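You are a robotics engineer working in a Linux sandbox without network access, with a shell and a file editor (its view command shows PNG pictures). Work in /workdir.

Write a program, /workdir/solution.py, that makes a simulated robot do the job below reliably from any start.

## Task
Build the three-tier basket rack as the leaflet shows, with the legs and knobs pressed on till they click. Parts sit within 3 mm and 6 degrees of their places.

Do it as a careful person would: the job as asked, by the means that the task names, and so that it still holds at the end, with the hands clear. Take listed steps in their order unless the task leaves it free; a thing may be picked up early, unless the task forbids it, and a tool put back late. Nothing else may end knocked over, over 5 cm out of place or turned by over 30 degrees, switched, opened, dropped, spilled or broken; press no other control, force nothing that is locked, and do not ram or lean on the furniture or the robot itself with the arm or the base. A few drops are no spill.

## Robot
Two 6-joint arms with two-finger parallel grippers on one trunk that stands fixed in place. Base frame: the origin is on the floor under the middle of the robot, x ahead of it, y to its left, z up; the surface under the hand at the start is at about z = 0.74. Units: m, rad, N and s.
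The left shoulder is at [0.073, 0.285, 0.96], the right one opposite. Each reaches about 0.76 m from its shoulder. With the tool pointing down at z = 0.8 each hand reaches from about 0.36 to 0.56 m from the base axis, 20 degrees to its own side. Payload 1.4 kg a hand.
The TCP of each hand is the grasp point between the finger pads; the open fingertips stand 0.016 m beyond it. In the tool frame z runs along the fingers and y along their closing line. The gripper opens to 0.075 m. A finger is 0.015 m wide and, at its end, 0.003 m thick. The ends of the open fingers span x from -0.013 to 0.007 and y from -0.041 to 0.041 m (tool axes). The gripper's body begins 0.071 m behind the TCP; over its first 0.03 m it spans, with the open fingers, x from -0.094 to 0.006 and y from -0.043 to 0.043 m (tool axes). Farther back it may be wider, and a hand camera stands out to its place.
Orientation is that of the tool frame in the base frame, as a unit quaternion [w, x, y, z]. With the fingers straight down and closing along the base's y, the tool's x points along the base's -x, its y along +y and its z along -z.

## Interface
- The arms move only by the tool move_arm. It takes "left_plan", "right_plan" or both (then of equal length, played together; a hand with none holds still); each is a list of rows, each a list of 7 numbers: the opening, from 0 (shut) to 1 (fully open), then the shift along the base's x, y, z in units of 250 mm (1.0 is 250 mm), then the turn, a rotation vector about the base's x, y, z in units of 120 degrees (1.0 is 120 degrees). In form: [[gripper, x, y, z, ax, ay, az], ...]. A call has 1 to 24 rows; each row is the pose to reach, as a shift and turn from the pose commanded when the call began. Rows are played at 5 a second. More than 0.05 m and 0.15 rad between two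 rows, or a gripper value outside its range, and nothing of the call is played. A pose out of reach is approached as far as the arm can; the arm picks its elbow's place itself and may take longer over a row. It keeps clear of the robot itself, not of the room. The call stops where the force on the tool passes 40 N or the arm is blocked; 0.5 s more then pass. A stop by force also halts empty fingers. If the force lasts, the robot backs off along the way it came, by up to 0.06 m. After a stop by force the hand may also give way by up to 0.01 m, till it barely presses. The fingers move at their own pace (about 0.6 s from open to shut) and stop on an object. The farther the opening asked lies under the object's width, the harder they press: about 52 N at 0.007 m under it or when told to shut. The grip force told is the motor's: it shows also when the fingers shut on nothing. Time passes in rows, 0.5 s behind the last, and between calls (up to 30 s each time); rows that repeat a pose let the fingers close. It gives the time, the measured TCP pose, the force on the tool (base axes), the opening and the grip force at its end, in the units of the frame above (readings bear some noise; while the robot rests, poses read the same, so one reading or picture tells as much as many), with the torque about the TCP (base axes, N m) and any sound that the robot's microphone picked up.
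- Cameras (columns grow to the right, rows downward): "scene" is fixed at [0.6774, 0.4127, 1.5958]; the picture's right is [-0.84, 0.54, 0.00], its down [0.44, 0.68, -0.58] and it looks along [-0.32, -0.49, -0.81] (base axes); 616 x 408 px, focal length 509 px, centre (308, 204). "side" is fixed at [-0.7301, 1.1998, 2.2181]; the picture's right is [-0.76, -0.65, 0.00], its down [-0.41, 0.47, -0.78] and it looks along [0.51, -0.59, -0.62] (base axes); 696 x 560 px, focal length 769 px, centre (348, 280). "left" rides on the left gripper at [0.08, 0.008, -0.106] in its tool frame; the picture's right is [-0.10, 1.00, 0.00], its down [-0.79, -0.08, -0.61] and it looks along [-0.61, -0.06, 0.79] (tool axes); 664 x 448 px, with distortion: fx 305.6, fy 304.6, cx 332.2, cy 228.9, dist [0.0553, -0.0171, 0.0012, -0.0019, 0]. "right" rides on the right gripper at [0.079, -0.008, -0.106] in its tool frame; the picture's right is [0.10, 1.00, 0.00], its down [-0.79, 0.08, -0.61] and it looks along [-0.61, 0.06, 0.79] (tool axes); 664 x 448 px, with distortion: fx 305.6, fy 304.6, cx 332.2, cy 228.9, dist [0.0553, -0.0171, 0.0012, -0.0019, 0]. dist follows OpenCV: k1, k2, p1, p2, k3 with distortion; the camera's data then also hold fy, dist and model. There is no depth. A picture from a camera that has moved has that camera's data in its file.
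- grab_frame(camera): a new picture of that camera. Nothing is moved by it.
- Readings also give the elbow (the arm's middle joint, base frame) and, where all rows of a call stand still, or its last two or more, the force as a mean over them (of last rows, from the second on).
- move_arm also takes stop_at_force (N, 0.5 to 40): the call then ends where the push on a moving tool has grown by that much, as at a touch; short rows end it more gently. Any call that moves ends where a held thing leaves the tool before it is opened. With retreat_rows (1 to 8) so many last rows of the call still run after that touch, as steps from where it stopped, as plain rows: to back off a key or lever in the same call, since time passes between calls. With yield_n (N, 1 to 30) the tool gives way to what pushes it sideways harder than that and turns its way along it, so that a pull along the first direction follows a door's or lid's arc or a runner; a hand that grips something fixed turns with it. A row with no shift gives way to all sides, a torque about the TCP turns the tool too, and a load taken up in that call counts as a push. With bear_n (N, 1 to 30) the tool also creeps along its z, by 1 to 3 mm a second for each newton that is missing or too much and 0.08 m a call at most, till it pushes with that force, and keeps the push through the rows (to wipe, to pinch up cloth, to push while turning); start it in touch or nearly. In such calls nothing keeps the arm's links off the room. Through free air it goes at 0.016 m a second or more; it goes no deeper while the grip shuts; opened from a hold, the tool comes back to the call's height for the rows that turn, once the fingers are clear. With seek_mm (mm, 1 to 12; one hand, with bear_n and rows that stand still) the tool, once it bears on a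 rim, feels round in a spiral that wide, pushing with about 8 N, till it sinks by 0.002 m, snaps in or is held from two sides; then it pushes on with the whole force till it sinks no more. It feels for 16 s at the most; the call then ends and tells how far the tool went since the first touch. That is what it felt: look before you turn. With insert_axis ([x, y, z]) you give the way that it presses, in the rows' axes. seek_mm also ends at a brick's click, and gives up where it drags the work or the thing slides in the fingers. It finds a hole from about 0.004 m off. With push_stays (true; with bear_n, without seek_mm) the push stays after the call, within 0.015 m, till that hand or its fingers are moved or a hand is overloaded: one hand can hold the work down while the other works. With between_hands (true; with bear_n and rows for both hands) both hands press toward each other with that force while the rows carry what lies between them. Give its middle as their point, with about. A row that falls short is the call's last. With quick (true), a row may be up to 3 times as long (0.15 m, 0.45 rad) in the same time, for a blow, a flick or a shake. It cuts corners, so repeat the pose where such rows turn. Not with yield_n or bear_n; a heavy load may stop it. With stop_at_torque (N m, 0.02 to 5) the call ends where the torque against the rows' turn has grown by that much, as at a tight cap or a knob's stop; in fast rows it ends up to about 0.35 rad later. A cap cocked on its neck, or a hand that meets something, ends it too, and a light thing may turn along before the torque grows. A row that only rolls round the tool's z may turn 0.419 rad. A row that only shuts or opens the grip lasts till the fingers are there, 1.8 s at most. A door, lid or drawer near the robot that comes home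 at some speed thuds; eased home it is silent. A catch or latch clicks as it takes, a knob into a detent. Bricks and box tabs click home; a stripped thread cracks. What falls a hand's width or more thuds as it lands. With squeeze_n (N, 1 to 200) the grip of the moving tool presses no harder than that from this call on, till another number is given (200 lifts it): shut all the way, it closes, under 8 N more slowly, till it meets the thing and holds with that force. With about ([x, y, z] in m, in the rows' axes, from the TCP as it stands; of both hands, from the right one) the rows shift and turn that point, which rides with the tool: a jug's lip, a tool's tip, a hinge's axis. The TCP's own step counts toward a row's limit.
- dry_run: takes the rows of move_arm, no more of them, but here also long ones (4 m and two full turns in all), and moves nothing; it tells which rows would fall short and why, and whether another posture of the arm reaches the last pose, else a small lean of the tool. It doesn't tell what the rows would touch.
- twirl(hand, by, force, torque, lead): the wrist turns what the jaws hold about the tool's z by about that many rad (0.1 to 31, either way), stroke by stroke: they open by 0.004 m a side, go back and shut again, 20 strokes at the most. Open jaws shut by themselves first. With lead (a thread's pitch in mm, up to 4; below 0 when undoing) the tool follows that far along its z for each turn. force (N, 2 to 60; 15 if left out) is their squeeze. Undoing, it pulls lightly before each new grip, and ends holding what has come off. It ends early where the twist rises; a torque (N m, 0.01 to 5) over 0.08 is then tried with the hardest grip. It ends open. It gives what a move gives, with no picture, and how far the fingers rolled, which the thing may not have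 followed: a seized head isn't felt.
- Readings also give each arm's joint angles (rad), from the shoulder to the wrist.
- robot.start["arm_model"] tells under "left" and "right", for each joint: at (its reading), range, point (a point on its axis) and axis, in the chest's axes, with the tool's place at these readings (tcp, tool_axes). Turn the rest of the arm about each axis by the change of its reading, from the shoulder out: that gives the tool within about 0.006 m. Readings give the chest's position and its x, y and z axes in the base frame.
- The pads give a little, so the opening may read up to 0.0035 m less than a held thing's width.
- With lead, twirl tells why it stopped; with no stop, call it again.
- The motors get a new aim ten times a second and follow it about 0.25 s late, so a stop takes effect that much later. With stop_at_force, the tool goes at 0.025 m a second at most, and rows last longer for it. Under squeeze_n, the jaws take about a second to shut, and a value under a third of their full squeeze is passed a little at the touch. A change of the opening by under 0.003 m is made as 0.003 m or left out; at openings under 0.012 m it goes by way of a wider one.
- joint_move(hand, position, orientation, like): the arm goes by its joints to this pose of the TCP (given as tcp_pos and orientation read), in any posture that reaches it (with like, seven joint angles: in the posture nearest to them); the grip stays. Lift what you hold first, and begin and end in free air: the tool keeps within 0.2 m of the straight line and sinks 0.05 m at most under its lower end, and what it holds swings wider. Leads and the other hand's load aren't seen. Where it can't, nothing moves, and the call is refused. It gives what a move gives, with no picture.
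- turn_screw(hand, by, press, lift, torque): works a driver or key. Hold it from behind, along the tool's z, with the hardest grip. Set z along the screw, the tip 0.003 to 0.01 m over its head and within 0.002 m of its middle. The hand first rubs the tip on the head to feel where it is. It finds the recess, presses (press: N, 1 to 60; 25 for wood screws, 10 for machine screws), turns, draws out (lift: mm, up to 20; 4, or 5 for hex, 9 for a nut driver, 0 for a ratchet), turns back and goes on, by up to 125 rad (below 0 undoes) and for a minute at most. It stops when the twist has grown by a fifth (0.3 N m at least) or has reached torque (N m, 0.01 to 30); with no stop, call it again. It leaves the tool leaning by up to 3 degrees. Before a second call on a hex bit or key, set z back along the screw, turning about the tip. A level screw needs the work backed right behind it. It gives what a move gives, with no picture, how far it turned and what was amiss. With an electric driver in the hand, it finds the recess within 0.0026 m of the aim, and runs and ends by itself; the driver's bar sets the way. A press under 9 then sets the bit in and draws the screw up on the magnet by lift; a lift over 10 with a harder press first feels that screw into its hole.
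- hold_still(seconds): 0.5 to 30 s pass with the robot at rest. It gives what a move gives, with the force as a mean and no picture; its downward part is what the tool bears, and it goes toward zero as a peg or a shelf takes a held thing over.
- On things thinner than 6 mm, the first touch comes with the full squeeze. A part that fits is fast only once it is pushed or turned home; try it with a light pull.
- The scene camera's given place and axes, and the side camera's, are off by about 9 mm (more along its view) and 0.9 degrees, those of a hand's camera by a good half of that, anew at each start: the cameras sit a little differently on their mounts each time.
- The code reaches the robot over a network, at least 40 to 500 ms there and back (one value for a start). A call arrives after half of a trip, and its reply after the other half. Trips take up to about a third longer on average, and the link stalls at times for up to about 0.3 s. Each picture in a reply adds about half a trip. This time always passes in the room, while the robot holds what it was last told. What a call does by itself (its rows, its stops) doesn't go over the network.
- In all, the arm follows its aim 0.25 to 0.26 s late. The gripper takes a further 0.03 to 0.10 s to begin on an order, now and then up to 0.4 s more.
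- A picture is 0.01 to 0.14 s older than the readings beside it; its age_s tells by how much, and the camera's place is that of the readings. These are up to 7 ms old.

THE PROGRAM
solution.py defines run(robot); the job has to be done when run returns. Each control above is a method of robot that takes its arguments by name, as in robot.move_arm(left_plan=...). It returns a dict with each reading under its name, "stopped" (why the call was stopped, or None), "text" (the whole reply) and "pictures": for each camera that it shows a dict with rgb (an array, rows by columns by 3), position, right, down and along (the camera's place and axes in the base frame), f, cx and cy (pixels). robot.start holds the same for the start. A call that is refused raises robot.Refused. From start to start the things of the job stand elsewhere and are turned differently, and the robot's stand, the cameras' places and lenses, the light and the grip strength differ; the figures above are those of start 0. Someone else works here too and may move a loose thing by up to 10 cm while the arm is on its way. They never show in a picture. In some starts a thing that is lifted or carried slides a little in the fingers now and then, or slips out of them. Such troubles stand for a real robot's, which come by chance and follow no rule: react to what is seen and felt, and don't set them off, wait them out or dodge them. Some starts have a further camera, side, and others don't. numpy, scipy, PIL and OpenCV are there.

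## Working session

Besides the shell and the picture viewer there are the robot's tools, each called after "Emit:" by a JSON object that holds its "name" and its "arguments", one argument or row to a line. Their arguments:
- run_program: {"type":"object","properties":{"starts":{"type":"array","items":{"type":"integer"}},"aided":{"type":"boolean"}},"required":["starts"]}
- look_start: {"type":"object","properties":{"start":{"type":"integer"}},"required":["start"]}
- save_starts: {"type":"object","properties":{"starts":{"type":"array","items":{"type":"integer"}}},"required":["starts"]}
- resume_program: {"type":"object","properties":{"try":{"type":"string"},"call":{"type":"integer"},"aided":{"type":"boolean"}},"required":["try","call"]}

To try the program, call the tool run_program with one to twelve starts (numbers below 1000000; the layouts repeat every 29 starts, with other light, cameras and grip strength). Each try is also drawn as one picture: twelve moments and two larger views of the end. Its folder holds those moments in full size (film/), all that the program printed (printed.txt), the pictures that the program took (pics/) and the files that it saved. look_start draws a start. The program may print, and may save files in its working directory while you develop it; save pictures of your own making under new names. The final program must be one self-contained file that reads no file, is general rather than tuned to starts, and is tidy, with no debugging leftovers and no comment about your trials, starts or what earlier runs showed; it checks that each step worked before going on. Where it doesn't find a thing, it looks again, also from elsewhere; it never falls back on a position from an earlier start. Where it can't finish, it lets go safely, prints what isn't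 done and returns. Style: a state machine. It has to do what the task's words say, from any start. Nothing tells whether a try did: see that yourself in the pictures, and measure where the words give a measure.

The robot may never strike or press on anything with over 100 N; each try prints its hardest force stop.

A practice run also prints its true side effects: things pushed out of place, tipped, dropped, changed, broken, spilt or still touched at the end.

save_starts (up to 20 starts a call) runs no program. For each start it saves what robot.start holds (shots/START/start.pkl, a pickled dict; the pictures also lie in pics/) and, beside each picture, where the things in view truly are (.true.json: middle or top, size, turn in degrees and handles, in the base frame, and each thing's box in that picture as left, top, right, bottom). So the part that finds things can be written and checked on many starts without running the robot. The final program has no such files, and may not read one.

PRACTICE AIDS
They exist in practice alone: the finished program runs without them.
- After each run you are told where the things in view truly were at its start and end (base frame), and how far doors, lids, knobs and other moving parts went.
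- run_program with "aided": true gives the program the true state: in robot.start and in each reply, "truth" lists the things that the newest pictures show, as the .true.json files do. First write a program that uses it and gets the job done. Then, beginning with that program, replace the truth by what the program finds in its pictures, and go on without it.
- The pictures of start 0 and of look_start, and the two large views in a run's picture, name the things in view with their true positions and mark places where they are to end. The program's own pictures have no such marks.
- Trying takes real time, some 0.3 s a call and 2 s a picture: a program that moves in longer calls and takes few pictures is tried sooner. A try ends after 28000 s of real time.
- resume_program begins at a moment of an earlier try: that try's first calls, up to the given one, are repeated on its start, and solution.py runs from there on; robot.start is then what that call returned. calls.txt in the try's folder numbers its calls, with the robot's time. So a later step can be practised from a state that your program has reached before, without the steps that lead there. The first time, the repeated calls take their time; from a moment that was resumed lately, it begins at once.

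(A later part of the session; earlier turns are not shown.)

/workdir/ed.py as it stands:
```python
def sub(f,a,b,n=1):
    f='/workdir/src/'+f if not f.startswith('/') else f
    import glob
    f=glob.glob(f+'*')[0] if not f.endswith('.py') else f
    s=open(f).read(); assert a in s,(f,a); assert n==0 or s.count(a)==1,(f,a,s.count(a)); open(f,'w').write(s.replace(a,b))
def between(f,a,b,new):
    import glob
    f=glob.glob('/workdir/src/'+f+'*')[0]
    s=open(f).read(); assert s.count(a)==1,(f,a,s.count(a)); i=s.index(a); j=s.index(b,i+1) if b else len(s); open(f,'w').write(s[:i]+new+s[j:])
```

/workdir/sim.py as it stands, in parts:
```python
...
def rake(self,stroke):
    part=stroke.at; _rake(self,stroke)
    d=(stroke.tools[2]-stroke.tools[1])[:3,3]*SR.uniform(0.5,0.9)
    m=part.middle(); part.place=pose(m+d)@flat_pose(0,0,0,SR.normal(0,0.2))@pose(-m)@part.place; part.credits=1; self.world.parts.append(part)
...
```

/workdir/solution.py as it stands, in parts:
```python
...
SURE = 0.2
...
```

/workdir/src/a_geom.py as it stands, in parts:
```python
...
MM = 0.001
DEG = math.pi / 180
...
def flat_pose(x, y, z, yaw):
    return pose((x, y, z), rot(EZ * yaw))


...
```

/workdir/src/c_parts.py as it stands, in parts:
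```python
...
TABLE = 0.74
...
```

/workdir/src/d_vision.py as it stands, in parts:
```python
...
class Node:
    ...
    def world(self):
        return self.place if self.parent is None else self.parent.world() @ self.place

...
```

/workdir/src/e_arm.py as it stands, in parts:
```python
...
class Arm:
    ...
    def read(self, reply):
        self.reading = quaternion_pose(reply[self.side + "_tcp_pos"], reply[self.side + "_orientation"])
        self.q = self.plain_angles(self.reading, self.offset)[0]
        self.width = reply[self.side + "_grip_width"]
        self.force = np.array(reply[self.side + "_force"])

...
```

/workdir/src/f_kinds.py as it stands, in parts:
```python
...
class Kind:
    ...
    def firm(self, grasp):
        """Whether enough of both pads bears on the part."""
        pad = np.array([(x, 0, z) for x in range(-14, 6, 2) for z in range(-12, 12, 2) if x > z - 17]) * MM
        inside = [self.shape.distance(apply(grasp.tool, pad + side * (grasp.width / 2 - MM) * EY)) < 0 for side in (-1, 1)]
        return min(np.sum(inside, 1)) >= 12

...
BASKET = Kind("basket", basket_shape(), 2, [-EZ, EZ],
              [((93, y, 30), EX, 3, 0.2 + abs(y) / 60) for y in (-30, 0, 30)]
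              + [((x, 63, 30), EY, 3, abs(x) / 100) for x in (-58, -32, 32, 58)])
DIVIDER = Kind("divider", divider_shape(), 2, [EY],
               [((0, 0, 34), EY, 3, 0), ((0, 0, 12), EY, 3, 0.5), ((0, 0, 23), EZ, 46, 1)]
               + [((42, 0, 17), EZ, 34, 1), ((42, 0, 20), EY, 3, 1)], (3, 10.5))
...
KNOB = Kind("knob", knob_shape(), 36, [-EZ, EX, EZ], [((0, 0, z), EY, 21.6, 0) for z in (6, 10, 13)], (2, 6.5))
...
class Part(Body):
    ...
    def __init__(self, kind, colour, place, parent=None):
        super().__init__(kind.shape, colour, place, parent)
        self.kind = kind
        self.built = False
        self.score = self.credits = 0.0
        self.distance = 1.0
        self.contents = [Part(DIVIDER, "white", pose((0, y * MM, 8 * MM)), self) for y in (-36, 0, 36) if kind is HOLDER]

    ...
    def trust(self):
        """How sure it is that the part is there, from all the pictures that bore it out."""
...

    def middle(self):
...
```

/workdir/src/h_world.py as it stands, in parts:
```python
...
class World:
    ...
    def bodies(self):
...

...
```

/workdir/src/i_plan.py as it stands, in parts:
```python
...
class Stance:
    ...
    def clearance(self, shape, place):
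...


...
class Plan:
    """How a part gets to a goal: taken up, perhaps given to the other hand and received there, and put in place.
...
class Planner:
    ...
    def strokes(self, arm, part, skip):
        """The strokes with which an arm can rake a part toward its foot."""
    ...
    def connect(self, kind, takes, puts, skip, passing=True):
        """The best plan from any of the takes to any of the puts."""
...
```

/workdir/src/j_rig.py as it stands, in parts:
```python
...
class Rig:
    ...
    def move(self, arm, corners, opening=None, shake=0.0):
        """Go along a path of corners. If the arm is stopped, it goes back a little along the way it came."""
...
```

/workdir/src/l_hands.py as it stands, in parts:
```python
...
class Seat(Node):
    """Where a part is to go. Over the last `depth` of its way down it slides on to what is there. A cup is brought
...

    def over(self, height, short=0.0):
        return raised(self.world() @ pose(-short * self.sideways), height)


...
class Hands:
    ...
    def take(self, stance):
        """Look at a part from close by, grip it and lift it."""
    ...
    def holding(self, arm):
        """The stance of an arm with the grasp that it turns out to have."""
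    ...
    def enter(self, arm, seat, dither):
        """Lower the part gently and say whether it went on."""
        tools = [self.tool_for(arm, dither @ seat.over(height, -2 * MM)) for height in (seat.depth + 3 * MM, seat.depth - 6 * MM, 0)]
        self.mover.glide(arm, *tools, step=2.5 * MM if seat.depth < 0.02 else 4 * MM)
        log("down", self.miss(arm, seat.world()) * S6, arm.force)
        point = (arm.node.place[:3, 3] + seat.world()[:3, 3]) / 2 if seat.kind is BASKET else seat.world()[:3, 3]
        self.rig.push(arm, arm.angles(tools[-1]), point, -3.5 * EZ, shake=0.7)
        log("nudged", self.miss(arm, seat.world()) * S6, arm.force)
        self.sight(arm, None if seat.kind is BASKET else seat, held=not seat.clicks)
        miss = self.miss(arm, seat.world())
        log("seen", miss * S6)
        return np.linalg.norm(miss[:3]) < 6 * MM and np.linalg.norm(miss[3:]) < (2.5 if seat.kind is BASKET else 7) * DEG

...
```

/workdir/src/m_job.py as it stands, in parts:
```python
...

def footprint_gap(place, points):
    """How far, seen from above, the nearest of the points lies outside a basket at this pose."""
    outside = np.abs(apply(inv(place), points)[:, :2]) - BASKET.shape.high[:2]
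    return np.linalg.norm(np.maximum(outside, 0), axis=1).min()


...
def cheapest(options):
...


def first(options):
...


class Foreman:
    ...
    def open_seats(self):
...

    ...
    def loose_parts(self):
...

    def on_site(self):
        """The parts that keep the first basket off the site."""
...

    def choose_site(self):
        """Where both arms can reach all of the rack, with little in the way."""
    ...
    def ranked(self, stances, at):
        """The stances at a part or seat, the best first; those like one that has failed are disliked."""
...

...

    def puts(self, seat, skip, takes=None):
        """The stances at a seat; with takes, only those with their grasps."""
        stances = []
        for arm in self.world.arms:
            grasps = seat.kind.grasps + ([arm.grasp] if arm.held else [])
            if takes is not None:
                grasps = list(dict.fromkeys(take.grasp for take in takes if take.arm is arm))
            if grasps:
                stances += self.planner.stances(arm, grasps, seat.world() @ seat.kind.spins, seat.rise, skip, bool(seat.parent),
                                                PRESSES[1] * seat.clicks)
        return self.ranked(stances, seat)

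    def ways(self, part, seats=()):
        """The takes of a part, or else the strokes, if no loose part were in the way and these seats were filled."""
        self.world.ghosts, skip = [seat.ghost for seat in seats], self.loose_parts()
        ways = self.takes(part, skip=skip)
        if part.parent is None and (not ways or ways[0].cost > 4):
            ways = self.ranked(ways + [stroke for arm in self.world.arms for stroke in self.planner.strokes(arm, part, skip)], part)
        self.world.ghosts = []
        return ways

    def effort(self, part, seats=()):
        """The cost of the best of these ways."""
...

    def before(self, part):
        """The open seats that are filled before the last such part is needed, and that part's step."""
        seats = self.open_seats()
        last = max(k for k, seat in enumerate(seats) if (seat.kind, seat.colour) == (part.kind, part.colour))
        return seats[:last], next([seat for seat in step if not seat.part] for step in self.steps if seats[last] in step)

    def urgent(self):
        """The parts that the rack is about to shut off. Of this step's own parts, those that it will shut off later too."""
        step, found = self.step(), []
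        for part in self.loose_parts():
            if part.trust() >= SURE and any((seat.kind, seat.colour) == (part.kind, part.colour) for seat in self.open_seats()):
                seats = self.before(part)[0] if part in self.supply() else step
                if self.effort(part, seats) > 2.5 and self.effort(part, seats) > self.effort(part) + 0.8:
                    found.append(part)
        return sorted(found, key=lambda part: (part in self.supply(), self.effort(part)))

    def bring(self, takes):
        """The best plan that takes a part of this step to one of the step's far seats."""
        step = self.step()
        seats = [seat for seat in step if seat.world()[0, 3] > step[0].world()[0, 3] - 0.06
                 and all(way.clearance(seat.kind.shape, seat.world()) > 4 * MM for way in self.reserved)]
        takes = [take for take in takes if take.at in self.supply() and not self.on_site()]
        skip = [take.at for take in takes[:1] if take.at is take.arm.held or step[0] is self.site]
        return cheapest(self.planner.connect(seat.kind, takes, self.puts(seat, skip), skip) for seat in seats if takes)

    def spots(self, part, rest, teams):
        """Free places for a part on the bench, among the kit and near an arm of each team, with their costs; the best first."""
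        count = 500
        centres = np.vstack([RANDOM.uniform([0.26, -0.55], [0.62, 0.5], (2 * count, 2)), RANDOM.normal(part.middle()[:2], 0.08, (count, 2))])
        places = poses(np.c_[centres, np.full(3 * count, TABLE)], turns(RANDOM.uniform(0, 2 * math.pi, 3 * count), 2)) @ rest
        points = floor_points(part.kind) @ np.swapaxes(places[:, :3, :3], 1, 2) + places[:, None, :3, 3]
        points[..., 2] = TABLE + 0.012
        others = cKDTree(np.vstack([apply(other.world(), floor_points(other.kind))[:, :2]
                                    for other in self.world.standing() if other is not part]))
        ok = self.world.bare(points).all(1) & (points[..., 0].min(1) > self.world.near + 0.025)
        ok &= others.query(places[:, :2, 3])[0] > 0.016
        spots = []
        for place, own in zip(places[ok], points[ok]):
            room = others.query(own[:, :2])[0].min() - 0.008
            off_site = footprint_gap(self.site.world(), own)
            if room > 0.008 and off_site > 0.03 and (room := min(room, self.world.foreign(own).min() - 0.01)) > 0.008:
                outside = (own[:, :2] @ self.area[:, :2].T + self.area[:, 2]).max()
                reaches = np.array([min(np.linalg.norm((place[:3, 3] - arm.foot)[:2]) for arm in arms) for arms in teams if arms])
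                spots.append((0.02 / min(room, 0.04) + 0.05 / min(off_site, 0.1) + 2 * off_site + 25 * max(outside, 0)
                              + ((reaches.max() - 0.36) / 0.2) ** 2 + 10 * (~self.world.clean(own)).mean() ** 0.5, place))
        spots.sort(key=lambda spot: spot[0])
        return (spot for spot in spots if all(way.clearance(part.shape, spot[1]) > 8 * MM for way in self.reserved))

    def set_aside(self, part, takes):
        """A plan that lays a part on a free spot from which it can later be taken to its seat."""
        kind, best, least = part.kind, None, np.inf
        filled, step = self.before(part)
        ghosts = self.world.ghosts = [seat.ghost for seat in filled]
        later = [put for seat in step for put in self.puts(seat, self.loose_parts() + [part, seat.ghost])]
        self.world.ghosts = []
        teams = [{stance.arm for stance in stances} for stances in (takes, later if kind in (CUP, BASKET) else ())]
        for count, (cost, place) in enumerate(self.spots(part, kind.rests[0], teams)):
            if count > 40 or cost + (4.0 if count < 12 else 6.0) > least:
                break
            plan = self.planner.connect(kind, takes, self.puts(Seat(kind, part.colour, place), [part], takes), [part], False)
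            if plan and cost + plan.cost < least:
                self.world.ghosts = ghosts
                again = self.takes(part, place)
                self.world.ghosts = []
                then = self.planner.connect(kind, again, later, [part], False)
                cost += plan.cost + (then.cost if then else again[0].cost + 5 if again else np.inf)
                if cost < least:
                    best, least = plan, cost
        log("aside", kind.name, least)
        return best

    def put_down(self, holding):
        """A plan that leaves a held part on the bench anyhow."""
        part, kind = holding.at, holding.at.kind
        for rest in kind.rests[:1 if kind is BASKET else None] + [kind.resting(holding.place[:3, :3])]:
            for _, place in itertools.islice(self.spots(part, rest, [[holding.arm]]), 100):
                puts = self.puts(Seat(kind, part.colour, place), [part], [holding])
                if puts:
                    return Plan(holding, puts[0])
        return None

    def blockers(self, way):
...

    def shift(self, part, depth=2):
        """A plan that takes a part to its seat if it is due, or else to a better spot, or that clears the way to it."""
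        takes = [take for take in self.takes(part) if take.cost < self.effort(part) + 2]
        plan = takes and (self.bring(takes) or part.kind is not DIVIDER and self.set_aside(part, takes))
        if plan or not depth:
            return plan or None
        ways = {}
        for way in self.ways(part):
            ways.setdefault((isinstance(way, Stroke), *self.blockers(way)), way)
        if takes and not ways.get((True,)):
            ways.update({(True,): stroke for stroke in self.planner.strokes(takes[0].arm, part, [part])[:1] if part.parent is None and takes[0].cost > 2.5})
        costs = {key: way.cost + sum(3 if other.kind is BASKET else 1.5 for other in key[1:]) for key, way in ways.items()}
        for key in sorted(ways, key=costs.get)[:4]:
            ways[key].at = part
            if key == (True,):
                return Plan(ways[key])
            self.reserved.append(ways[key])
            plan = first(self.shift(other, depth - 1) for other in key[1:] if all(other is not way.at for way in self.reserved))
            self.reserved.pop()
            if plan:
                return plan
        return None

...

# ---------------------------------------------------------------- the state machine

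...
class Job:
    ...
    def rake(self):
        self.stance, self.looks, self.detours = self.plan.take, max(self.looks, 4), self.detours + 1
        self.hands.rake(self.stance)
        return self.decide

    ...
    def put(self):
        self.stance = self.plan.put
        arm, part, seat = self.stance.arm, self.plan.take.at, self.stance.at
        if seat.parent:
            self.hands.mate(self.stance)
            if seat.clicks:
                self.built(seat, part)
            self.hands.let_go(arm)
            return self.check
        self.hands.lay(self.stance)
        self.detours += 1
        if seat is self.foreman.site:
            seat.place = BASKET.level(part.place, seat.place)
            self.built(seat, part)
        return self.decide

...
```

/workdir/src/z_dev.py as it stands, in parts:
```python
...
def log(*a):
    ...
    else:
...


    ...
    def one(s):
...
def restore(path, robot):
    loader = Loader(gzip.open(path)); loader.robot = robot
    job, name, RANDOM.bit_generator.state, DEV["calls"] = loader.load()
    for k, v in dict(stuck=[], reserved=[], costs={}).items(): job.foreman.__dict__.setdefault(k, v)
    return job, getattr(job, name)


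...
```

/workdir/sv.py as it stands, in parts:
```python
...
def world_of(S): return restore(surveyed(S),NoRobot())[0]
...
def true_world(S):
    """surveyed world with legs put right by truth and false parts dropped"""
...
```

```bash
cd /workdir && cat > t10.py <<'E'
exec(open('sv.py').read())
job=true_world(23); F=job.foreman; W=job.world
# reach map of knob seats and leg seats on an otherwise built rack
for sx,sy in ((0.42,-0.08),(0.42,-0.02),(0.44,0.0),(0.40,0.0),(0.46,0.0),(0.42,0.06),(0.48,-0.05)):
    F.site.place=flat_pose(sx,sy,TABLE,90*DEG); W.parts=[]
    W.unknown[:]=False; W.field=None
    out=[]
    for k,step in enumerate(F.steps):
        for seat in sorted(step,key=lambda s:-s.world()[0,3]):
            if k in (2,5,8,9):
                p=F.puts(seat,[])
                out.append(f"{seat.kind.name[0]}"+"/".join(f"{min([s.cost for s in p if s.arm is a]+[9]):.1f}({sum(s.arm is a for s in p)})" for a in W.arms))
            W.parts.append(seat.ghost)
    print(sx,sy,' '.join(out))
E
python3 t10.py
```

```text
0.42 -0.08 l0.6(55)/0.2(266) l0.2(262)/0.2(246) l0.3(171)/0.2(280) l0.2(276)/0.2(257) l0.7(43)/0.3(268) l0.3(201)/0.3(191) l0.5(131)/0.2(283) l0.3(268)/0.3(278) k9.0(0)/0.5(39) k0.6(21)/0.6(15) k0.7(15)/0.6(49) k0.6(28)/0.5(35) c9.0(0)/0.4(24) c0.6(11)/0.8(2)
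0.42 -0.02 l0.4(105)/0.2(273) l0.2(274)/0.3(162) l0.2(242)/0.2(275) l0.2(274)/0.2(252) l0.6(63)/0.3(257) l0.3(233)/0.4(114) l0.3(205)/0.2(279) l0.3(278)/0.3(245) k1.1(4)/0.5(32) k0.6(28)/0.8(8) k0.6(24)/0.6(43) k0.6(30)/0.5(29) c9.0(0)/0.4(26) c0.5(24)/9.0(0)
0.44 0.0 l0.4(117)/0.2(273) l0.2(272)/0.4(122) l0.2(255)/0.2(279) l0.2(276)/0.2(259) l0.6(71)/0.3(234) l0.3(222)/0.5(71) l0.3(215)/0.2(279) l0.3(279)/0.3(228) k1.2(7)/0.6(28) k0.6(27)/0.8(7) k0.6(28)/0.6(37) k0.6(33)/0.6(28) c9.0(0)/0.5(25) c0.5(24)/9.0(0)
0.4 0.0 l0.3(162)/0.2(271) l0.2(274)/0.3(163) l0.2(244)/0.2(273) l0.2(275)/0.2(245) l0.5(109)/0.3(264) l0.3(249)/0.4(106) l0.3(230)/0.2(278) l0.2(278)/0.3(238) k0.8(4)/0.6(36) k0.6(30)/0.8(8) k0.6(27)/0.6(37) k0.6(31)/0.5(28) c9.0(0)/0.5(26) c0.5(26)/9.0(0)
0.46 0.0 l0.5(82)/0.2(273) l0.2(268)/0.4(82) l0.2(242)/0.2(272) l0.2(277)/0.2(252) l0.6(55)/0.3(221) l0.3(207)/0.6(54) l0.3(205)/0.2(273) l0.3(278)/0.3(212) k1.2(3)/0.6(27) k0.7(24)/1.4(4) k0.6(22)/0.6(38) k0.6(31)/0.6(22) c9.0(0)/0.5(24) c0.5(21)/9.0(0)
0.42 0.06 l0.3(219)/0.2(273) l0.2(271)/0.5(59) l0.2(254)/0.2(272) l0.2(270)/0.3(211) l0.4(159)/0.3(221) l0.3(256)/0.6(38) l0.3(261)/0.2(277) l0.2(273)/0.4(167) k0.6(10)/0.6(27) k0.6(30)/9.0(0) k0.5(33)/0.6(29) k0.7(25)/0.7(20) c1.3(1)/0.5(13) c0.5(24)/9.0(0)
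0.48 -0.05 l0.3(214)/0.4(140) l0.7(47)/0.2(272) l0.3(172)/0.2(282) l0.2(277)/0.2(278) l0.4(165)/0.5(80) l0.8(28)/0.3(223) l0.5(125)/0.2(286) l0.3(255)/0.3(235) k0.7(19)/0.9(4) k9.0(0)/0.6(26) k0.7(16)/0.6(44) k0.6(27)/0.6(28) c9.0(0)/0.5(20) c0.6(19)/9.0(0)
```

```bash
cd /workdir && cat > e1.py <<'E'
from ed import *
between('m_','    def before(self, part):','    def spots(self',"""    def before(self, part):
        \"\"\"The open seats that are filled before the last such part is needed, and the open seats of that part's step.\"\"\"
        seats = self.open_seats()
        last = max(k for k, seat in enumerate(seats) if seat.takes(part))
        return seats[:last], next([seat for seat in step if not seat.part] for step in self.steps if seats[last] in step)

    def urgent(self):
        \"\"\"The parts that are too far to be gripped, or that the rack is about to shut off.\"\"\"
        found = []
        for part in self.loose_parts():
            if part.trust() >= SURE and any(seat.takes(part) for seat in self.open_seats()):
                now, later = self.effort(part), self.effort(part, self.before(part)[0] if part in self.supply() else self.step())
                if later > max(2.5, now + 0.8) or now > 4 and self.site.part:
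                    found.append(part)
        return sorted(found, key=lambda part: (part in self.supply(), self.effort(part)))

    def next_seats(self):
        \"\"\"The far seats of this step, but for those where a part would be in the way.\"\"\"
        step = self.step()
        return [seat for seat in step if seat.world()[0, 3] > step[0].world()[0, 3] - 0.06 and not self.on_site()
                and all(way.clearance(seat.kind.shape, seat.world()) > 4 * MM for way in self.reserved)]

    def bring(self, takes):
        \"\"\"The best plan that takes a part straight to one of the next seats.\"\"\"
        takes = [take for take in takes if take.at in self.supply()]
        skip = [take.at for take in takes[:1] if take.at is take.arm.held or not self.site.part]
        return cheapest(self.planner.connect(seat.kind, takes, self.puts(seat, skip), skip) for seat in self.next_seats() if takes)

    def deliver(self, takes):
        \"\"\"The same; but where that is awkward, a plan that lays the part where it can be taken better.\"\"\"
        plan = self.bring(takes)
        part = plan.take.at if plan else first(take.at for take in takes if take.at in self.supply())
        if not part or part.kind is DIVIDER or not self.next_seats() or plan and (plan.cost < AWKWARD or part.moves > 2):
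            return plan
        takes = [take for take in takes if take.at is part]
        return self.set_aside(part, takes, [], self.next_seats(), plan.cost + 2 if plan else 20, np.inf) or plan

""")
between('m_','    def set_aside(self','    def put_down(self',"""    def set_aside(self, part, takes, filled, seats, least=np.inf, fine=5):
        \"\"\"A plan, cheaper than least, that lays a part on a free spot. When some seats have been filled, it must be
        possible to take it there; there is a fine unless it can then go straight to one of the other seats.\"\"\"
        kind, best = part.kind, None
        ghosts = self.world.ghosts = [seat.ghost for seat in filled]
        later = [put for seat in seats for put in self.puts(seat, self.loose_parts() + [part, seat.ghost])]
        self.world.ghosts = []
        for arm in dict.fromkeys(put.arm for put in later):
            for count, (cost, place) in enumerate(self.spots(part, kind.rests[0], [{take.arm for take in takes}, [arm]])):
                if count > 30 or cost + (3.5 if count < 10 else 5.5) > least:
                    break
                plan = self.planner.connect(kind, takes, self.puts(Seat(kind, part.colour, place), [part], takes), [part], False)
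                if plan and cost + plan.cost < least:
                    self.world.ghosts = ghosts
                    again = self.takes(part, place)
                    self.world.ghosts = []
                    then = self.planner.connect(kind, again, later, [part], False)
                    cost += plan.cost + (then.cost if then else again[0].cost + fine if again else np.inf)
                    if cost < least:
                        best, least = plan, cost
        log("aside", kind.name, least)
        return best

""")
between('m_','    def shift(self, part','# ---------------------------------------------------------------- the state',"""    def move(self, part):
        \"\"\"A plan that takes a part toward its seat if it is due, or else to a better spot, or else rakes it nearer.\"\"\"
        takes = [take for take in self.takes(part) if take.cost < self.effort(part) + 2]
        plan = self.deliver(takes)
        if takes and not plan and part.kind is not DIVIDER and part.moves < 5:
            plan = self.set_aside(part, takes, *self.before(part))
        if not plan and part.parent is None and self.effort(part) > 2.5 and part.moves < 8:
            plan = first(Plan(stroke) for stroke in self.strokes(part, [part]))
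        return plan

    def clear_way(self, part, depth):
        \"\"\"A plan that moves a part that keeps the hands from this one.\"\"\"
        ways = {}
        for way in self.ways(part):
            ways.setdefault(tuple(self.blockers(way)), way)
        costs = {key: way.cost + sum(3 if other.kind is BASKET else 1.5 for other in key) for key, way in ways.items() if key}
        for key in sorted(costs, key=costs.get)[:4]:
            self.reserved.append(ways[key])
            plan = first(self.shift(other, depth - 1) for other in key if all(other is not way.at for way in self.reserved))
            self.reserved.pop()
            if plan:
                return plan
        return None

    def shift(self, part, depth=2):
        return self.move(part) or (self.clear_way(part, depth) if depth else None)

    def clear_site(self):
        \"\"\"A plan that takes a part off the site. Where none of them can be moved, another site is chosen.\"\"\"
        for _ in range(3):
            parts = sorted(self.on_site(), key=lambda part: (part.kind is not BASKET, self.effort(part)))
            plan = first(self.shift(part) for part in parts)
            if plan or not parts:
                return plan
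            self.stuck += parts
            self.choose_site()
        return None

    def plan(self):
        \"\"\"The next move of a part, or None.\"\"\"
        supply = sorted(self.supply(), key=self.effort)
        return (first(self.shift(part) for part in self.urgent()) or self.clear_site()
                or self.deliver(sorted((take for part in supply for take in self.takes(part)), key=lambda take: take.cost))
                or first(self.shift(part) for part in supply))

    def replan(self, holding, persist):
        \"\"\"What to do with a part that is in the hand: go on to its seat, or lay it down to take it anew.\"\"\"
        part, plan = holding.at, self.bring([holding])
        if plan and (part.kind is DIVIDER or persist and part.kind.firm(holding.grasp) and plan.cost < AWKWARD):
            return plan
        return self.set_aside(part, [holding], *self.before(part)) or self.put_down(holding) or plan


""")
sub('m_',"""            ways = self.ranked(ways + [stroke for arm in self.world.arms for stroke in self.planner.strokes(arm, part, skip)], part)
""","""            ways = sorted(ways + self.strokes(part, skip), key=lambda way: way.cost)
""")
sub('m_',"""    def puts(self, seat""","""    def strokes(self, part, skip):
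        return self.ranked([stroke for arm in self.world.arms for stroke in self.planner.strokes(arm, part, skip)], part)

    def puts(self, seat""")
sub('m_',"def footprint_gap","AWKWARD = 4.3\n\n\ndef footprint_gap")
sub('l_',"""    def over(self, height""","""    def takes(self, part):
        return (self.kind, self.colour) == (part.kind, part.colour)

    def over(self, height""")
sub('h_',"self.score = self.credits = 0.0","self.score = self.credits = 0.0\n        self.moves = 0")
sub('m_',"""        self.detours += 1
        if seat is""","""        self.detours, part.moves = self.detours + 1, part.moves + 1
        if seat is""")
sub('m_',"""        self.hands.rake(self.stance)""","""        self.stance.at.moves += 1
        self.hands.rake(self.stance)""")
sub('z_',"    return job, getattr","    for p in job.world.bodies(): p.__dict__.setdefault('moves', 0)\n    return job, getattr")
sub('l_',"held=not seat.clicks)","held=not seat.clicks and seat.kind is not DIVIDER)")
E
python3 e1.py && (python3 sim.py '[23,8,17]' > tmp/o1.txt 2>&1 & python3 sim.py '[20,18,24]' > tmp/o2.txt 2>&1; wait; cat tmp/o1.txt tmp/o2.txt)
```

```text
Traceback (most recent call last):
  File "/workdir/e1.py", line 130, in <module>
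    sub('h_',"self.score = self.credits = 0.0","self.score = self.credits = 0.0\n        self.moves = 0")
    ~~~^^^^^^^^^^^^^^^^^^^^^^^^^^^^^^^^^^^^^^^^^^^^^^^^^^^^^^^^^^^^^^^^^^^^^^^^^^^^^^^^^^^^^^^^^^^^^^^^^^
  File "/workdir/ed.py", line 5, in sub
    s=open(f).read(); assert a in s,(f,a); assert n==0 or s.count(a)==1,(f,a,s.count(a)); open(f,'w').write(s.replace(a,b))
                             ^^^^^^
AssertionError: ('/workdir/src/h_world.py', 'self.score = self.credits = 0.0')
```

```bash
cd /workdir && cat > e1.py <<'E'
from ed import *
sub('f_',"self.score = self.credits = 0.0","self.score = self.credits = 0.0\n        self.moves = 0")
sub('m_',"""        self.detours += 1
        if seat is""","""        self.detours, part.moves = self.detours + 1, part.moves + 1
        if seat is""")
sub('m_'," and self.effort(part) > 2.5 and part.moves < 8:"," and self.effort(part) > 2.5:")
sub('z_',"    return job, getattr","    for p in job.world.bodies(): p.__dict__.setdefault('moves', 0)\n    return job, getattr")
sub('l_',"held=not seat.clicks)","held=not seat.clicks and seat.kind is not DIVIDER)")
E
python3 e1.py && (python3 sim.py '[23,8,17]' > tmp/o1.txt 2>&1 & python3 sim.py '[20,18,24]' > tmp/o2.txt 2>&1; wait; cat tmp/o1.txt tmp/o2.txt)
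```

```text
Still running in the background as job /tmp/bash_jobs.1000/bcc03afe6d78 (pid 6396).
```

```bash
cd /workdir && cat tmp/o1.txt tmp/o2.txt; cat src/g_find.py
```

```text
23 0 site [ 0.42 -0.08] aside 7 rake 20 pass 3 maxput 2.8 cpu 208  ['the right arm finds no free way', 'there is no way to bring a black knob to its place', 'Not done: black knob, blue cup, blue cup']
20 0 site [0.43 0.  ] aside 4 rake 4 pass 5 maxput 3.6 cpu 142  ['the left arm finds no free way']
18 0 site [ 0.46 -0.05] aside 6 rake 4 pass 2 maxput 4.1 cpu 183  []


# ---------------------------------------------------------------- finding parts in a picture

BENCH_LOW, BENCH_HIGH = np.array([0.19, -0.78]), np.array([0.87, 0.62])
MADE_OUT = 0.55


def loose(shift, turn, lift=0.7 * MM, lean=0.2 * DEG):
    """Standard deviations of a pose that is free mostly in the plane."""
    return np.array([shift, shift, lift, lean, lean, turn])


class Evidence:
    """How well one picture bears out a body at its pose."""

    def __init__(self, view, body, others):
        match = Match(view, body, others, False)
        self.shown = self.edges = self.fill = self.spill = self.score = 0.0
        if match.outer.sum() < 12:
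            return
        relative = inv(view.world()) @ body.world()
        self.shown = len(match.points) / max(len(body.shape.in_sight(inv(relative)[:3, 3])[0]), 1)
        match.search(1.5)
        self.edges = np.average((np.abs(match.errors()) < 1.0) & (match.weights > 0), weights=0.4 + 0.6 * match.outer)
        pixels, normals = view.project(match.in_camera())[match.outer], match.normals[match.outer]
        like = view.likeness(body.colour)
        self.fill = (sample(like, pixels[:, None] - normals[:, None] * [[2], [3.5], [5]]) > 0).any(1).mean()
        self.spill = (sample(like, pixels[:, None] + normals[:, None] * [[2.5], [4]]) > 0.3).all(1).mean()
        self.score = 0.6 * self.edges + 0.4 * self.fill - 0.5 * self.spill + 0.08 * (body.kind is HOLDER)


def lattice(*steps):
    """Nudges on a grid, given by (largest, step) in mm or degrees for each of the six axes, or 0 for none."""
    ticks = [np.arange(-step[0], step[0] + 0.01, step[1]) if step else [0.0] for step in steps]
    return np.stack(np.meshgrid(*ticks), -1).reshape(-1, 6) * ([MM] * 3 + [DEG] * 3)


def locate(view, bodies, free, others, searches, least=MADE_OUT):
    """Fit the bodies in several ways from the same start, and keep the fit that bears the first of them out best. A
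    search is a reach in pixels, or a lattice of nudges to be tried on the first free node."""
    nodes, best = list(free), None
    priors = [node.place for node in nodes]
    for search in searches:
        spreads, reach = dict(free), search
        if not np.isscalar(search):
            spreads[nodes[0]], reach = np.maximum(free[nodes[0]], search.max(0) / 3), 3
            view.scan(bodies, others, nodes[0], search, spreads[nodes[0]])
        Fit([view], spreads, bodies, others, reach)
        seen = Evidence(view, bodies[0], others)
        if not best or seen.edges > best[0].edges + 0.04:
            best = seen, [node.place for node in nodes]
        for node, prior in zip(nodes, priors):
            node.place = prior
        if best[0].edges > 0.76:
            break
    for node, place in zip(nodes, best[1] if best[0].edges >= least else priors):
        node.place = place
    return best[0]


LEG_SIDES = np.vstack([ring(0, 0, z * MM, (10 if z < 60 else 5.5) * MM, 14) for z in range(2, 72, 4)])
LEG_MOUTH = np.vstack([ring(0, 0, 0, radius * MM, 8) for radius in (1.5, 3.5)])
ROLLS = lattice((24, 2), (4, 4 / 3), 0, 0, 0, (8, 4))


def shading(view, leg, others, nudges):
    """The poses of a lying leg for nudges along, across and round it, and how well the picture has each white on
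    top, dark in the socket and not white beyond its outline."""
    eye = apply(inv(leg.place), view.world()[:3, 3])
    top = LEG_SIDES[unit(LEG_SIDES * [1, 1, 0]) @ leg.place[2, :3] > 0.4]
    top = top[(leg.shape.hit(eye, top - eye) > 1 - 1.5 * MM / np.linalg.norm(eye)) & view.unhidden(leg, top, others)]
    top = top[view.shown(apply(inv(view.world()) @ leg.place, top))[1]]
    rim, _, normals, outer = view.outline(leg, others)
    frame = flat_pose(*leg.middle(), math.atan2(leg.place[1, 2], leg.place[0, 2]))
    places = frame @ poses(nudges[:, :3], turns(nudges[:, 5], 2)) @ inv(frame) @ leg.place
    if len(top) < 8 or outer.sum() < 16:
        return places, np.zeros(len(places))
    cameras = inv(view.world()) @ places

    def share(colour, points, aside=0):
        pixels = view.project(points @ np.swapaxes(cameras[:, :3, :3], 1, 2) + cameras[:, None, :3, 3]) + aside
        return (1 + sample(view.likeness(colour), pixels).mean(1)) / 2

    socket, stud = np.clip(np.array([-1, 1]) * unit(eye)[2] / 2 - 0.1, 0, 0.25)
    return places, (share("white", top) - share("white", rim[outer][::2], 2 * normals[outer][::2])
                    - socket * (1 - share("dark", LEG_MOUTH)) - stud * share("dark", LEG_MOUTH + leg.shape.high * EZ))


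def settle(view, part, others, free, searches):
    """Fit a loose part to a picture. A lying leg has too faint an outline, and is fitted by its shading, both ways round."""
    if part.kind is not LEG or abs(part.place[2, 2]) > 0.5:
        return locate(view, [part] + part.contents, {part: free}, others, searches, 0)
    fits, over = [], pose(part.middle()) @ flat_pose(0, 0, 0, math.pi) @ pose(-part.middle())
    for part.place in (part.place, over @ part.place):
        for _ in range(2):
            places, scores = shading(view, part, others, ROLLS)
            part.place = places[(scores - 0.1 * np.abs(ROLLS) @ [1, 1, 0, 0, 0, 0.05]).argmax()]
        Fit([view], {part: loose(2 * MM, 3 * DEG)}, [part], others, 3)
        seen = Evidence(view, part, others)
        seen.score = 0.35 * seen.edges + 0.65 * shading(view, part, others, np.zeros((1, 6)))[1][0]
        fits.append((seen, part.place))
    seen, part.place = fits[int(fits[1][0].score > fits[0][0].score + 0.01)]
    return seen


def unexplained(view, colour, known):
    """The likeness to a colour, without what the known bodies account for or may hide."""
    like = view.likeness(colour)
    for body in known:
        mask = view.silhouette(body.shape, body.world())
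        if body.colour == colour:
            like[cv2.dilate(mask, disc(3)) > 0] = 0
        else:
            like[(mask > 0) & (like < 0)] *= 0.3
    return like


class Blob:
    """A patch of one colour, in a window of the picture that is scaled to suit a kind of part."""

    def __init__(self, view, kind, like, mask, floor):
        self.view, self.kind, self.floor = view, kind, floor
        self.centre = np.array([columns.mean(), rows.mean()])
        self.point = view.point_at(self.centre, floor + min(kind.shape.middle[2], 0.02))
        if self.point is None or (self.point[:2] < BENCH_LOW).any() or (self.point[:2] > BENCH_HIGH).any():
            self.point = None
            return
        seen = apply(inv(view.world()), self.point)
        reach = kind.shape.radius * view.focus[0] * np.linalg.norm(seen) / seen[2] ** 2
        self.scale, self.rim = min(1.0, 36 / reach), disc(int(min(reach, 36) / 6) + 1)
        self.area = len(rows) * self.scale ** 2
        self.low = np.array([columns.min(), rows.min()]) - 1.5 * reach
        size = ((np.array([columns.max(), rows.max()]) + 1.5 * reach - self.low) * self.scale).astype(int)
        near = np.where(cv2.dilate(mask, disc(3)) > 0, like, np.minimum(like, 0))
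        to_window = np.c_[np.eye(2) * self.scale, (0.5 - self.low) * self.scale - 0.5]
        self.like, self.unlike = (cv2.warpAffine(cv2.blur(np.maximum(sign * near, 0), (round(1 / self.scale),) * 2),
                                                 to_window, tuple(int(n) for n in size)) for sign in (1, -1))

    def drawn(self, place):
        return self.view.silhouette(self.kind.shape, place, self.scale, self.low, self.like.shape)

    def slid(self, place, start, end):
        """The pose slid along its floor as from one pixel to another."""
        start, end = (self.view.point_at(pixel, self.point[2]) for pixel in (start, end))
        return None if start is None or end is None else pose(end - start) @ place

    def guess(self, rest, yaw):
        """The pose of this rest and yaw whose silhouette overlaps the patch best, and that overlap."""
        place = flat_pose(self.point[0], self.point[1], self.floor, yaw) @ rest
        for _ in range(2):
            mask = self.drawn(place)
            m = cv2.moments(mask * (self.like + self.unlike + 0.05))
            if m["m00"] < 3 or self.area < 0.15 * m["m00"]:
                return 0.0, place
            centre = self.low + np.array([m["m10"], m["m01"]]) / m["m00"] / self.scale
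            place = self.slid(place, centre, self.centre)
            if place is None:
                return 0.0, place
        mask = self.drawn(place)
        wide = cv2.dilate(mask, self.rim)
        x, y, w, h = cv2.boundingRect(wide)
        if w < 3:
            return 0.0, place
        mask, wide = (a[y:y + h, x:x + w].astype(np.float32) for a in (mask, wide))
        inside, wrong, whole = (cv2.matchTemplate(a, b, cv2.TM_CCORR)
                                for a, b in ((self.like, mask), (self.unlike, mask), (self.like, wide)))
        overlap = inside / (whole + wrong + 0.2 * (mask.sum() - inside - wrong) + 1)
        _, best, _, at = cv2.minMaxLoc(overlap)
        place = self.slid(place, self.centre, self.centre + (np.array(at) - [x, y]) / self.scale)
        return (0.0 if place is None else best), place

    def guesses(self, rests):
        if self.point is None:
            return []
        return [self.guess(rest, yaw) for rest in rests
                for yaw in np.arange(0, 2 * math.pi / (self.kind.fold if abs(rest[2, 2]) > 0.99 else 1), 15 * DEG)]


def floor_under(view, mask, known):
    """The level of the basket's floor, or else the bench, on which a patch of the picture lies."""
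    pixel, floors = np.argwhere(mask).mean(0)[::-1], [TABLE]
    for basket in known:
        if basket.kind is BASKET and basket.world()[2, 2] > 0.99:
            floor = basket.world()[2, 3] + FLOOR
            point = view.point_at(pixel, floor + 8 * MM)
            if point is not None and (np.abs(apply(inv(basket.world()), point)[:2]) < POSTS[-1, :2]).all():
                floors.append(floor)
    return max(floors)


def find(view, kind, colour, known, rests=None, free=None, least=0.7, level=TABLE):
    """The parts of a kind that a picture shows besides the known bodies, best first."""
    found = []
    like = unexplained(view, colour, known)
    if kind is HOLDER:
        like = np.maximum(like, cv2.morphologyEx(np.minimum(like, 1), cv2.MORPH_CLOSE, disc(14)))
    solid = cv2.morphologyEx((like > 0.3).astype(np.uint8), cv2.MORPH_CLOSE, disc(1))
    count, labels, stats, _ = cv2.connectedComponentsWithStats(solid)
    blobs = [(labels == k).astype(np.uint8) for k in range(1, count) if stats[k, 4] > 40]
    while blobs:
        blob = blobs.pop()
        floor = level if kind in (BASKET, HOLDER) else floor_under(view, blob, known)
        options = Blob(view, kind, like, blob, floor).guesses(rests or kind.rests)
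        options.sort(key=lambda option: -option[0])
        tried, best = [], None
        for score, place in options:
            if score < max(0.4, options[0][0] - 0.18) or len(tried) == 4:
                break
            if any(kind.alike(place, other) for other in tried):
                continue
            tried.append(place)
            part = Part(kind, colour, place)
            seen = settle(view, part, known + found + part.contents, loose(0.01, 0.2) if free is None else free,
                          (12 if kind.shape.radius > 0.04 else 7,))
            part.score = seen.score - 0.1 * (1 - seen.shown) - 0.06 * (abs(place[2, 2] - kind.rests[0][2, 2]) > 0.1)
            if seen.shown > 0.4 and part.score > (best.score if best else least):
                part.distance = np.linalg.norm(part.middle() - view.world()[:3, 3]) / seen.shown ** 0.5
                part.place, best = kind.level(part.place, place) if free is None else part.place, part
        if best:
            found.append(best)
            taken = cv2.dilate(view.silhouette(kind.shape, best.place), disc(2)) > 0
            like[taken] = 0
            if (blob[taken] > 0).any() and blob[~taken].sum() > 0.25 * blob[taken].sum():
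                blobs.append(blob * ~taken)
    return sorted(found, key=lambda part: -part.score)
```

```bash
cd /workdir && cat tmp/o1.txt tmp/o2.txt; grep 'PLAN\|PRINT\|site' tmp/sim_23_0.txt | cut -c1-150 | head -62
```

```text
23 0 site [ 0.42 -0.08] aside 7 rake 20 pass 3 maxput 2.8 cpu 208  ['the right arm finds no free way', 'there is no way to bring a black knob to its place', 'Not done: black knob, blue cup, blue cup']
20 0 site [0.43 0.  ] aside 4 rake 4 pass 5 maxput 3.6 cpu 142  ['the left arm finds no free way']
18 0 site [ 0.46 -0.05] aside 6 rake 4 pass 2 maxput 4.1 cpu 183  []
[26 0s 1c] site [ 0.42 -0.08] 90.0
[26 0s 5c] PLAN black knob r c0.5 at[ 356. -162.  759.] tilt0 ->  spot r c0.5 at[ 448. -290.  759.] tilt0 grasp [-2.  0. 19.] [ 0.  0. -1.]
[26 0s 5c] PLAN blue cup r c0.4 at[418. -17. 768.] tilt9 ->  spot r c0.5 at[ 367. -272.  768.] tilt9 grasp [ -3. -17.  28.] [ 0.16  0.   -0.99]
[26 0s 6c] PLAN black knob r c0.5 at[ 483. -186.  759.] tilt0 ->  spot r c0.5 at[ 505. -250.  759.] tilt0 grasp [-2.  0. 19.] [ 0.  0. -1.]
[26 0s 6c] PLAN green basket r c0.5 at[472. -65. 772.] tilt9 ->  spot r c0.5 at[417.  17. 772.] tilt9 grasp [93.  2. 32.] [ 0.   -0.16 -0.99]
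[26 0s 10c] PLAN RAKE leg [624.  73.] r c3.8 at[650.  90. 756.] tilt47 roll99 pull60 beyond42
[26 0s 12c] PLAN RAKE leg [585.  47.] r c3.4 at[612.  65. 758.] tilt32 roll98 pull60 beyond40
[26 0s 12c] PLAN RAKE knob [ 739. -161.] r c3.9 at[ 760. -157.  756.] tilt50 roll-96 pull60 beyond33
[26 0s 13c] PLAN RAKE knob [ 694. -170.] r c3.5 at[ 716. -166.  758.] tilt35 roll-95 pull60 beyond31
[26 0s 13c] PLAN RAKE knob [ 660. -177.] r c3.3 at[ 684. -173.  758.] tilt26 roll97 pull60 beyond31
[26 0s 43c] PLAN white leg r c1.2 at[ 565. -185.  758.] tilt27 ->  spot r c1.3 at[ 589. -106.  758.] tilt27 grasp [ 8.  0. 56.] [-0.89  0.   -0.45]
[26 0s 44c] PLAN RAKE knob [ 614. -187.] r c3.1 at[ 640. -182.  758.] tilt20 roll-84 pull60 beyond32
[26 0s 44c] PLAN RAKE knob [ 575. -195.] r c3.0 at[ 600. -190.  759.] tilt20 roll-31 pull60 beyond31
[26 0s 45c] PLAN RAKE knob [ 544. -201.] r c3.0 at[ 571. -196.  759.] tilt20 roll1 pull60 beyond33
[26 0s 45c] PLAN RAKE leg [719.  84.] l c4.2 at[698.  90. 757.] tilt38 roll95 pull60 beyond13
[26 0s 46c] PLAN RAKE leg [742. -64.] r c4.3 at[743. -64. 755.] tilt53 roll99 pull60 beyond12
[26 0s 47c] PLAN RAKE leg [699. -79.] r c3.7 at[715. -74. 757.] tilt41 roll98 pull60 beyond26
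[26 0s 49c] PLAN RAKE leg [670. -89.] r c4.1 at[688. -83. 758.] tilt35 roll-95 pull35 beyond26
[26 0s 74c] PLAN white leg r c1.3 at[ 589. -106.  758.] tilt27 ->  spot r c1.1 at[ 551. -109.  758.] tilt27 grasp [ 8.  0. 56.] [-0.89  0.   -0.45]
[26 0s 76c] PLAN RAKE leg [647. -97.] r c3.3 at[666. -91. 758.] tilt26 roll97 pull60 beyond26
[26 0s 77c] PLAN white divider r c0.4 at[ 416. -417.  784.] tilt9 ->  SEAT r c0.3 at[417. -76. 782.] tilt9 grasp [-3.  0. 36.] [ 0.16  0.   -0.99]
[26 0s 90c] PLAN white leg r c1.4 at[546.  22. 757.] tilt36 ->  SEAT r c2.8 at[473.  18. 830.] tilt54 grasp [ 7.  0. 48.] [-0.81  0.   -0.59]
[26 0s 97c] PLAN white leg r c1.1 at[ 550. -106.  760.] tilt27 ->  SEAT r c1.3 at[ 470. -169.  834.] tilt63 grasp [-11.   0.  52.] [ 0.89  0.   -0.45]
[26 0s 99c] PLAN RAKE knob [ 507. -209.] r c3.0 at[ 534. -203.  759.] tilt20 roll33 pull60 beyond33
[26 0s 100c] PLAN RAKE knob [ 458. -219.] r c3.1 at[ 486. -213.  759.] tilt20 roll66 pull60 beyond33
[26 0s 101c] PLAN RAKE knob [ 414. -228.] r c3.1 at[ 442. -222.  759.] tilt20 roll-62 pull60 beyond33
[26 0s 119c] PLAN white leg l c1.0 at[412. 322. 760.] tilt27 ->  SEAT l c1.3 at[ 354. -157.  803.] tilt63 grasp [-11.   0.  21.] [ 0.89  0.   -0.45]
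[26 0s 127c] PLAN white leg l c1.4 at[347. 127. 759.] tilt36 ->  SEAT l c1.0 at[353.  22. 836.] tilt54 grasp [-10.   0.  54.] [ 0.81  0.   -0.59]
[26 0s 130c] PLAN blue cup r c0.5 at[ 367. -278.  768.] tilt18 ->  spot r c0.4 at[ 602. -218.  768.] tilt18 grasp [  2. -17.  28.] [-0.31  0.   -0.95]
[26 0s 131c] PLAN yellow basket l c0.6 at[493. 245. 772.] tilt18 ->  SEAT l c0.5 at[417.  17. 873.] tilt18 grasp [93.  2. 32.] [ 0.   -0.31 -0.95]
[26 0s 133c] PLAN RAKE knob [ 365. -238.] r c3.1 at[ 391. -233.  759.] tilt20 roll32 pull60 beyond32
[26 0s 134c] PLAN RAKE knob [ 321. -247.] r c3.1 at[ 344. -242.  759.] tilt20 roll62 pull60 beyond29
[26 0s 134c] PLAN RAKE knob [ 280. -255.] l c3.5 at[ 284. -266.  759.] tilt29 roll32 pull60 beyond18
[26 0s 135c] PLAN RAKE knob [ 267. -224.] l c3.2 at[ 275. -245.  759.] tilt26 roll32 pull60 beyond29
[26 0s 136c] PLAN white divider r c0.5 at[ 452. -417.  784.] tilt18 ->  SEAT r c0.3 at[417. -76. 883.] tilt18 grasp [ 2.  0. 36.] [-0.31  0.   -0.95]
[26 0s 143c] PLAN white leg r c1.0 at[420.  77. 760.] tilt18 -> pass r c0.7 at[315. -27. 916.] tilt34 l c0.5 at[283. -16. 912.] tilt73 -> SEAT l c0.3 
[26 0s 150c] PLAN white leg r c1.2 at[588. -89. 760.] tilt10 -> pass r c0.2 at[339. 177. 866.] tilt68 l c0.6 at[371. 186. 891.] tilt25 -> SEAT l c0.8 
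[26 0s 164c] PLAN white leg l c1.5 at[657. 105. 757.] tilt36 ->  SEAT l c2.7 at[362.  21. 940.] tilt54 grasp [ 7.  0. 57.] [-0.81  0.   -0.59]
[26 0s 179c] PLAN white leg l c1.9 at[507.  71. 760.] tilt10 -> pass l c0.7 at[ 300. -145.  897.] tilt51 r c0.7 at[ 310. -190.  912.] tilt48 -> SEAT r
[26 0s 181c] PLAN red basket r c0.8 at[ 644. -469.  771.] tilt36 ->  SEAT r c0.7 at[ 416. -169.  973.] tilt36 grasp [93. -4. 31.] [ 0.    0.59 -0.81]
[26 0s 183c] PLAN white divider r c0.6 at[ 488. -417.  783.] tilt27 ->  SEAT r c0.5 at[416. -76. 984.] tilt27 grasp [ 3.  0. 35.] [-0.45  0.   -0.89]
[26 0s 185c] PLAN black knob r c1.0 at[ 502. -250.  757.] tilt27 ->  SEAT r c0.6 at[ 475. -167. 1001.] tilt27 grasp [-5.  0. 17.] [ 0.45  0.   -0.89]
[26 0s 188c] PLAN black knob r c0.5 at[ 369. -435.  759.] tilt0 ->  spot r c0.8 at[399. 107. 759.] tilt0 grasp [-2.  0. 19.] [ 0.  0. -1.]
[26 0s 192c] PLAN black knob l c1.3 at[392. 110. 757.] tilt36 ->  SEAT l c0.7 at[ 475.   18. 1000.] tilt36 grasp [-6.  0. 17.] [ 0.59  0.   -0.81]
[26 0s 194c] PRINT the right arm finds no free way
[26 0s 194c] PLAN black knob l c2.3 at[392. 110. 757.] tilt36 ->  SEAT l c0.7 at[ 475.   18. 1000.] tilt36 grasp [-6.  0. 17.] [ 0.59  0.   -0.81]
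[26 0s 196c] PLAN black knob r c1.0 at[ 445. -290.  757.] tilt27 ->  SEAT r c0.6 at[ 356.   11. 1001.] tilt27 grasp [-5.  0. 17.] [ 0.45  0.   -0.89]
[26 0s 198c] PRINT there is no way to bring a black knob to its place
[26 0s 199c] PRINT there is no way to bring a black knob to its place
[26 0s 200c] PRINT there is no way to bring a black knob to its place
[26 0s 201c] PRINT there is no way to bring a black knob to its place
[26 0s 202c] PRINT there is no way to bring a black knob to its place
[26 0s 203c] PRINT there is no way to bring a black knob to its place
[26 0s 204c] PRINT there is no way to bring a black knob to its place
[26 0s 205c] PRINT there is no way to bring a black knob to its place
[26 0s 206c] PRINT there is no way to bring a black knob to its place
[26 0s 207c] PRINT there is no way to bring a black knob to its place
[26 0s 208c] PRINT there is no way to bring a black knob to its place
[26 0s 209c] PRINT there is no way to bring a black knob to its place
[26 0s 209c] PRINT Not done: black knob, blue cup, blue cup
```

```bash
cd /workdir && cat tmp/o1.txt tmp/o2.txt | tail -4; cat > t10.py <<'E'
exec(open('sv.py').read())
job=world_of(23); F=job.foreman; W=job.world
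for p in W.parts:
    if p.kind is KNOB: print(p.middle(),p.place[:3,2],p.trust())
a=cv2.imread(glob.glob('shots/23/pics/*scene.png')[0]); cv2.imwrite('tmp/a.png',cv2.resize(a,None,fx=1.6,fy=1.6,interpolation=cv2.INTER_CUBIC))
E
python3 t10.py
```

```text
23 0 site [ 0.42 -0.08] aside 7 rake 20 pass 3 maxput 2.8 cpu 208  ['the right arm finds no free way', 'there is no way to bring a black knob to its place', 'Not done: black knob, blue cup, blue cup']
20 0 site [0.43 0.  ] aside 4 rake 4 pass 5 maxput 3.6 cpu 142  ['the left arm finds no free way']
18 0 site [ 0.46 -0.05] aside 6 rake 4 pass 2 maxput 4.1 cpu 183  []
[ 0.36 -0.16  0.75] [0. 0. 1.] 1.3009520658101492
[ 0.49 -0.18  0.75] [0. 0. 1.] 1.5974943289998638
[ 0.74 -0.16  0.75] [-0.76 -0.65  0.  ] 0.9981812557995671
[ 0.37 -0.43  0.75] [0. 0. 1.] 0.4403225806451614
```

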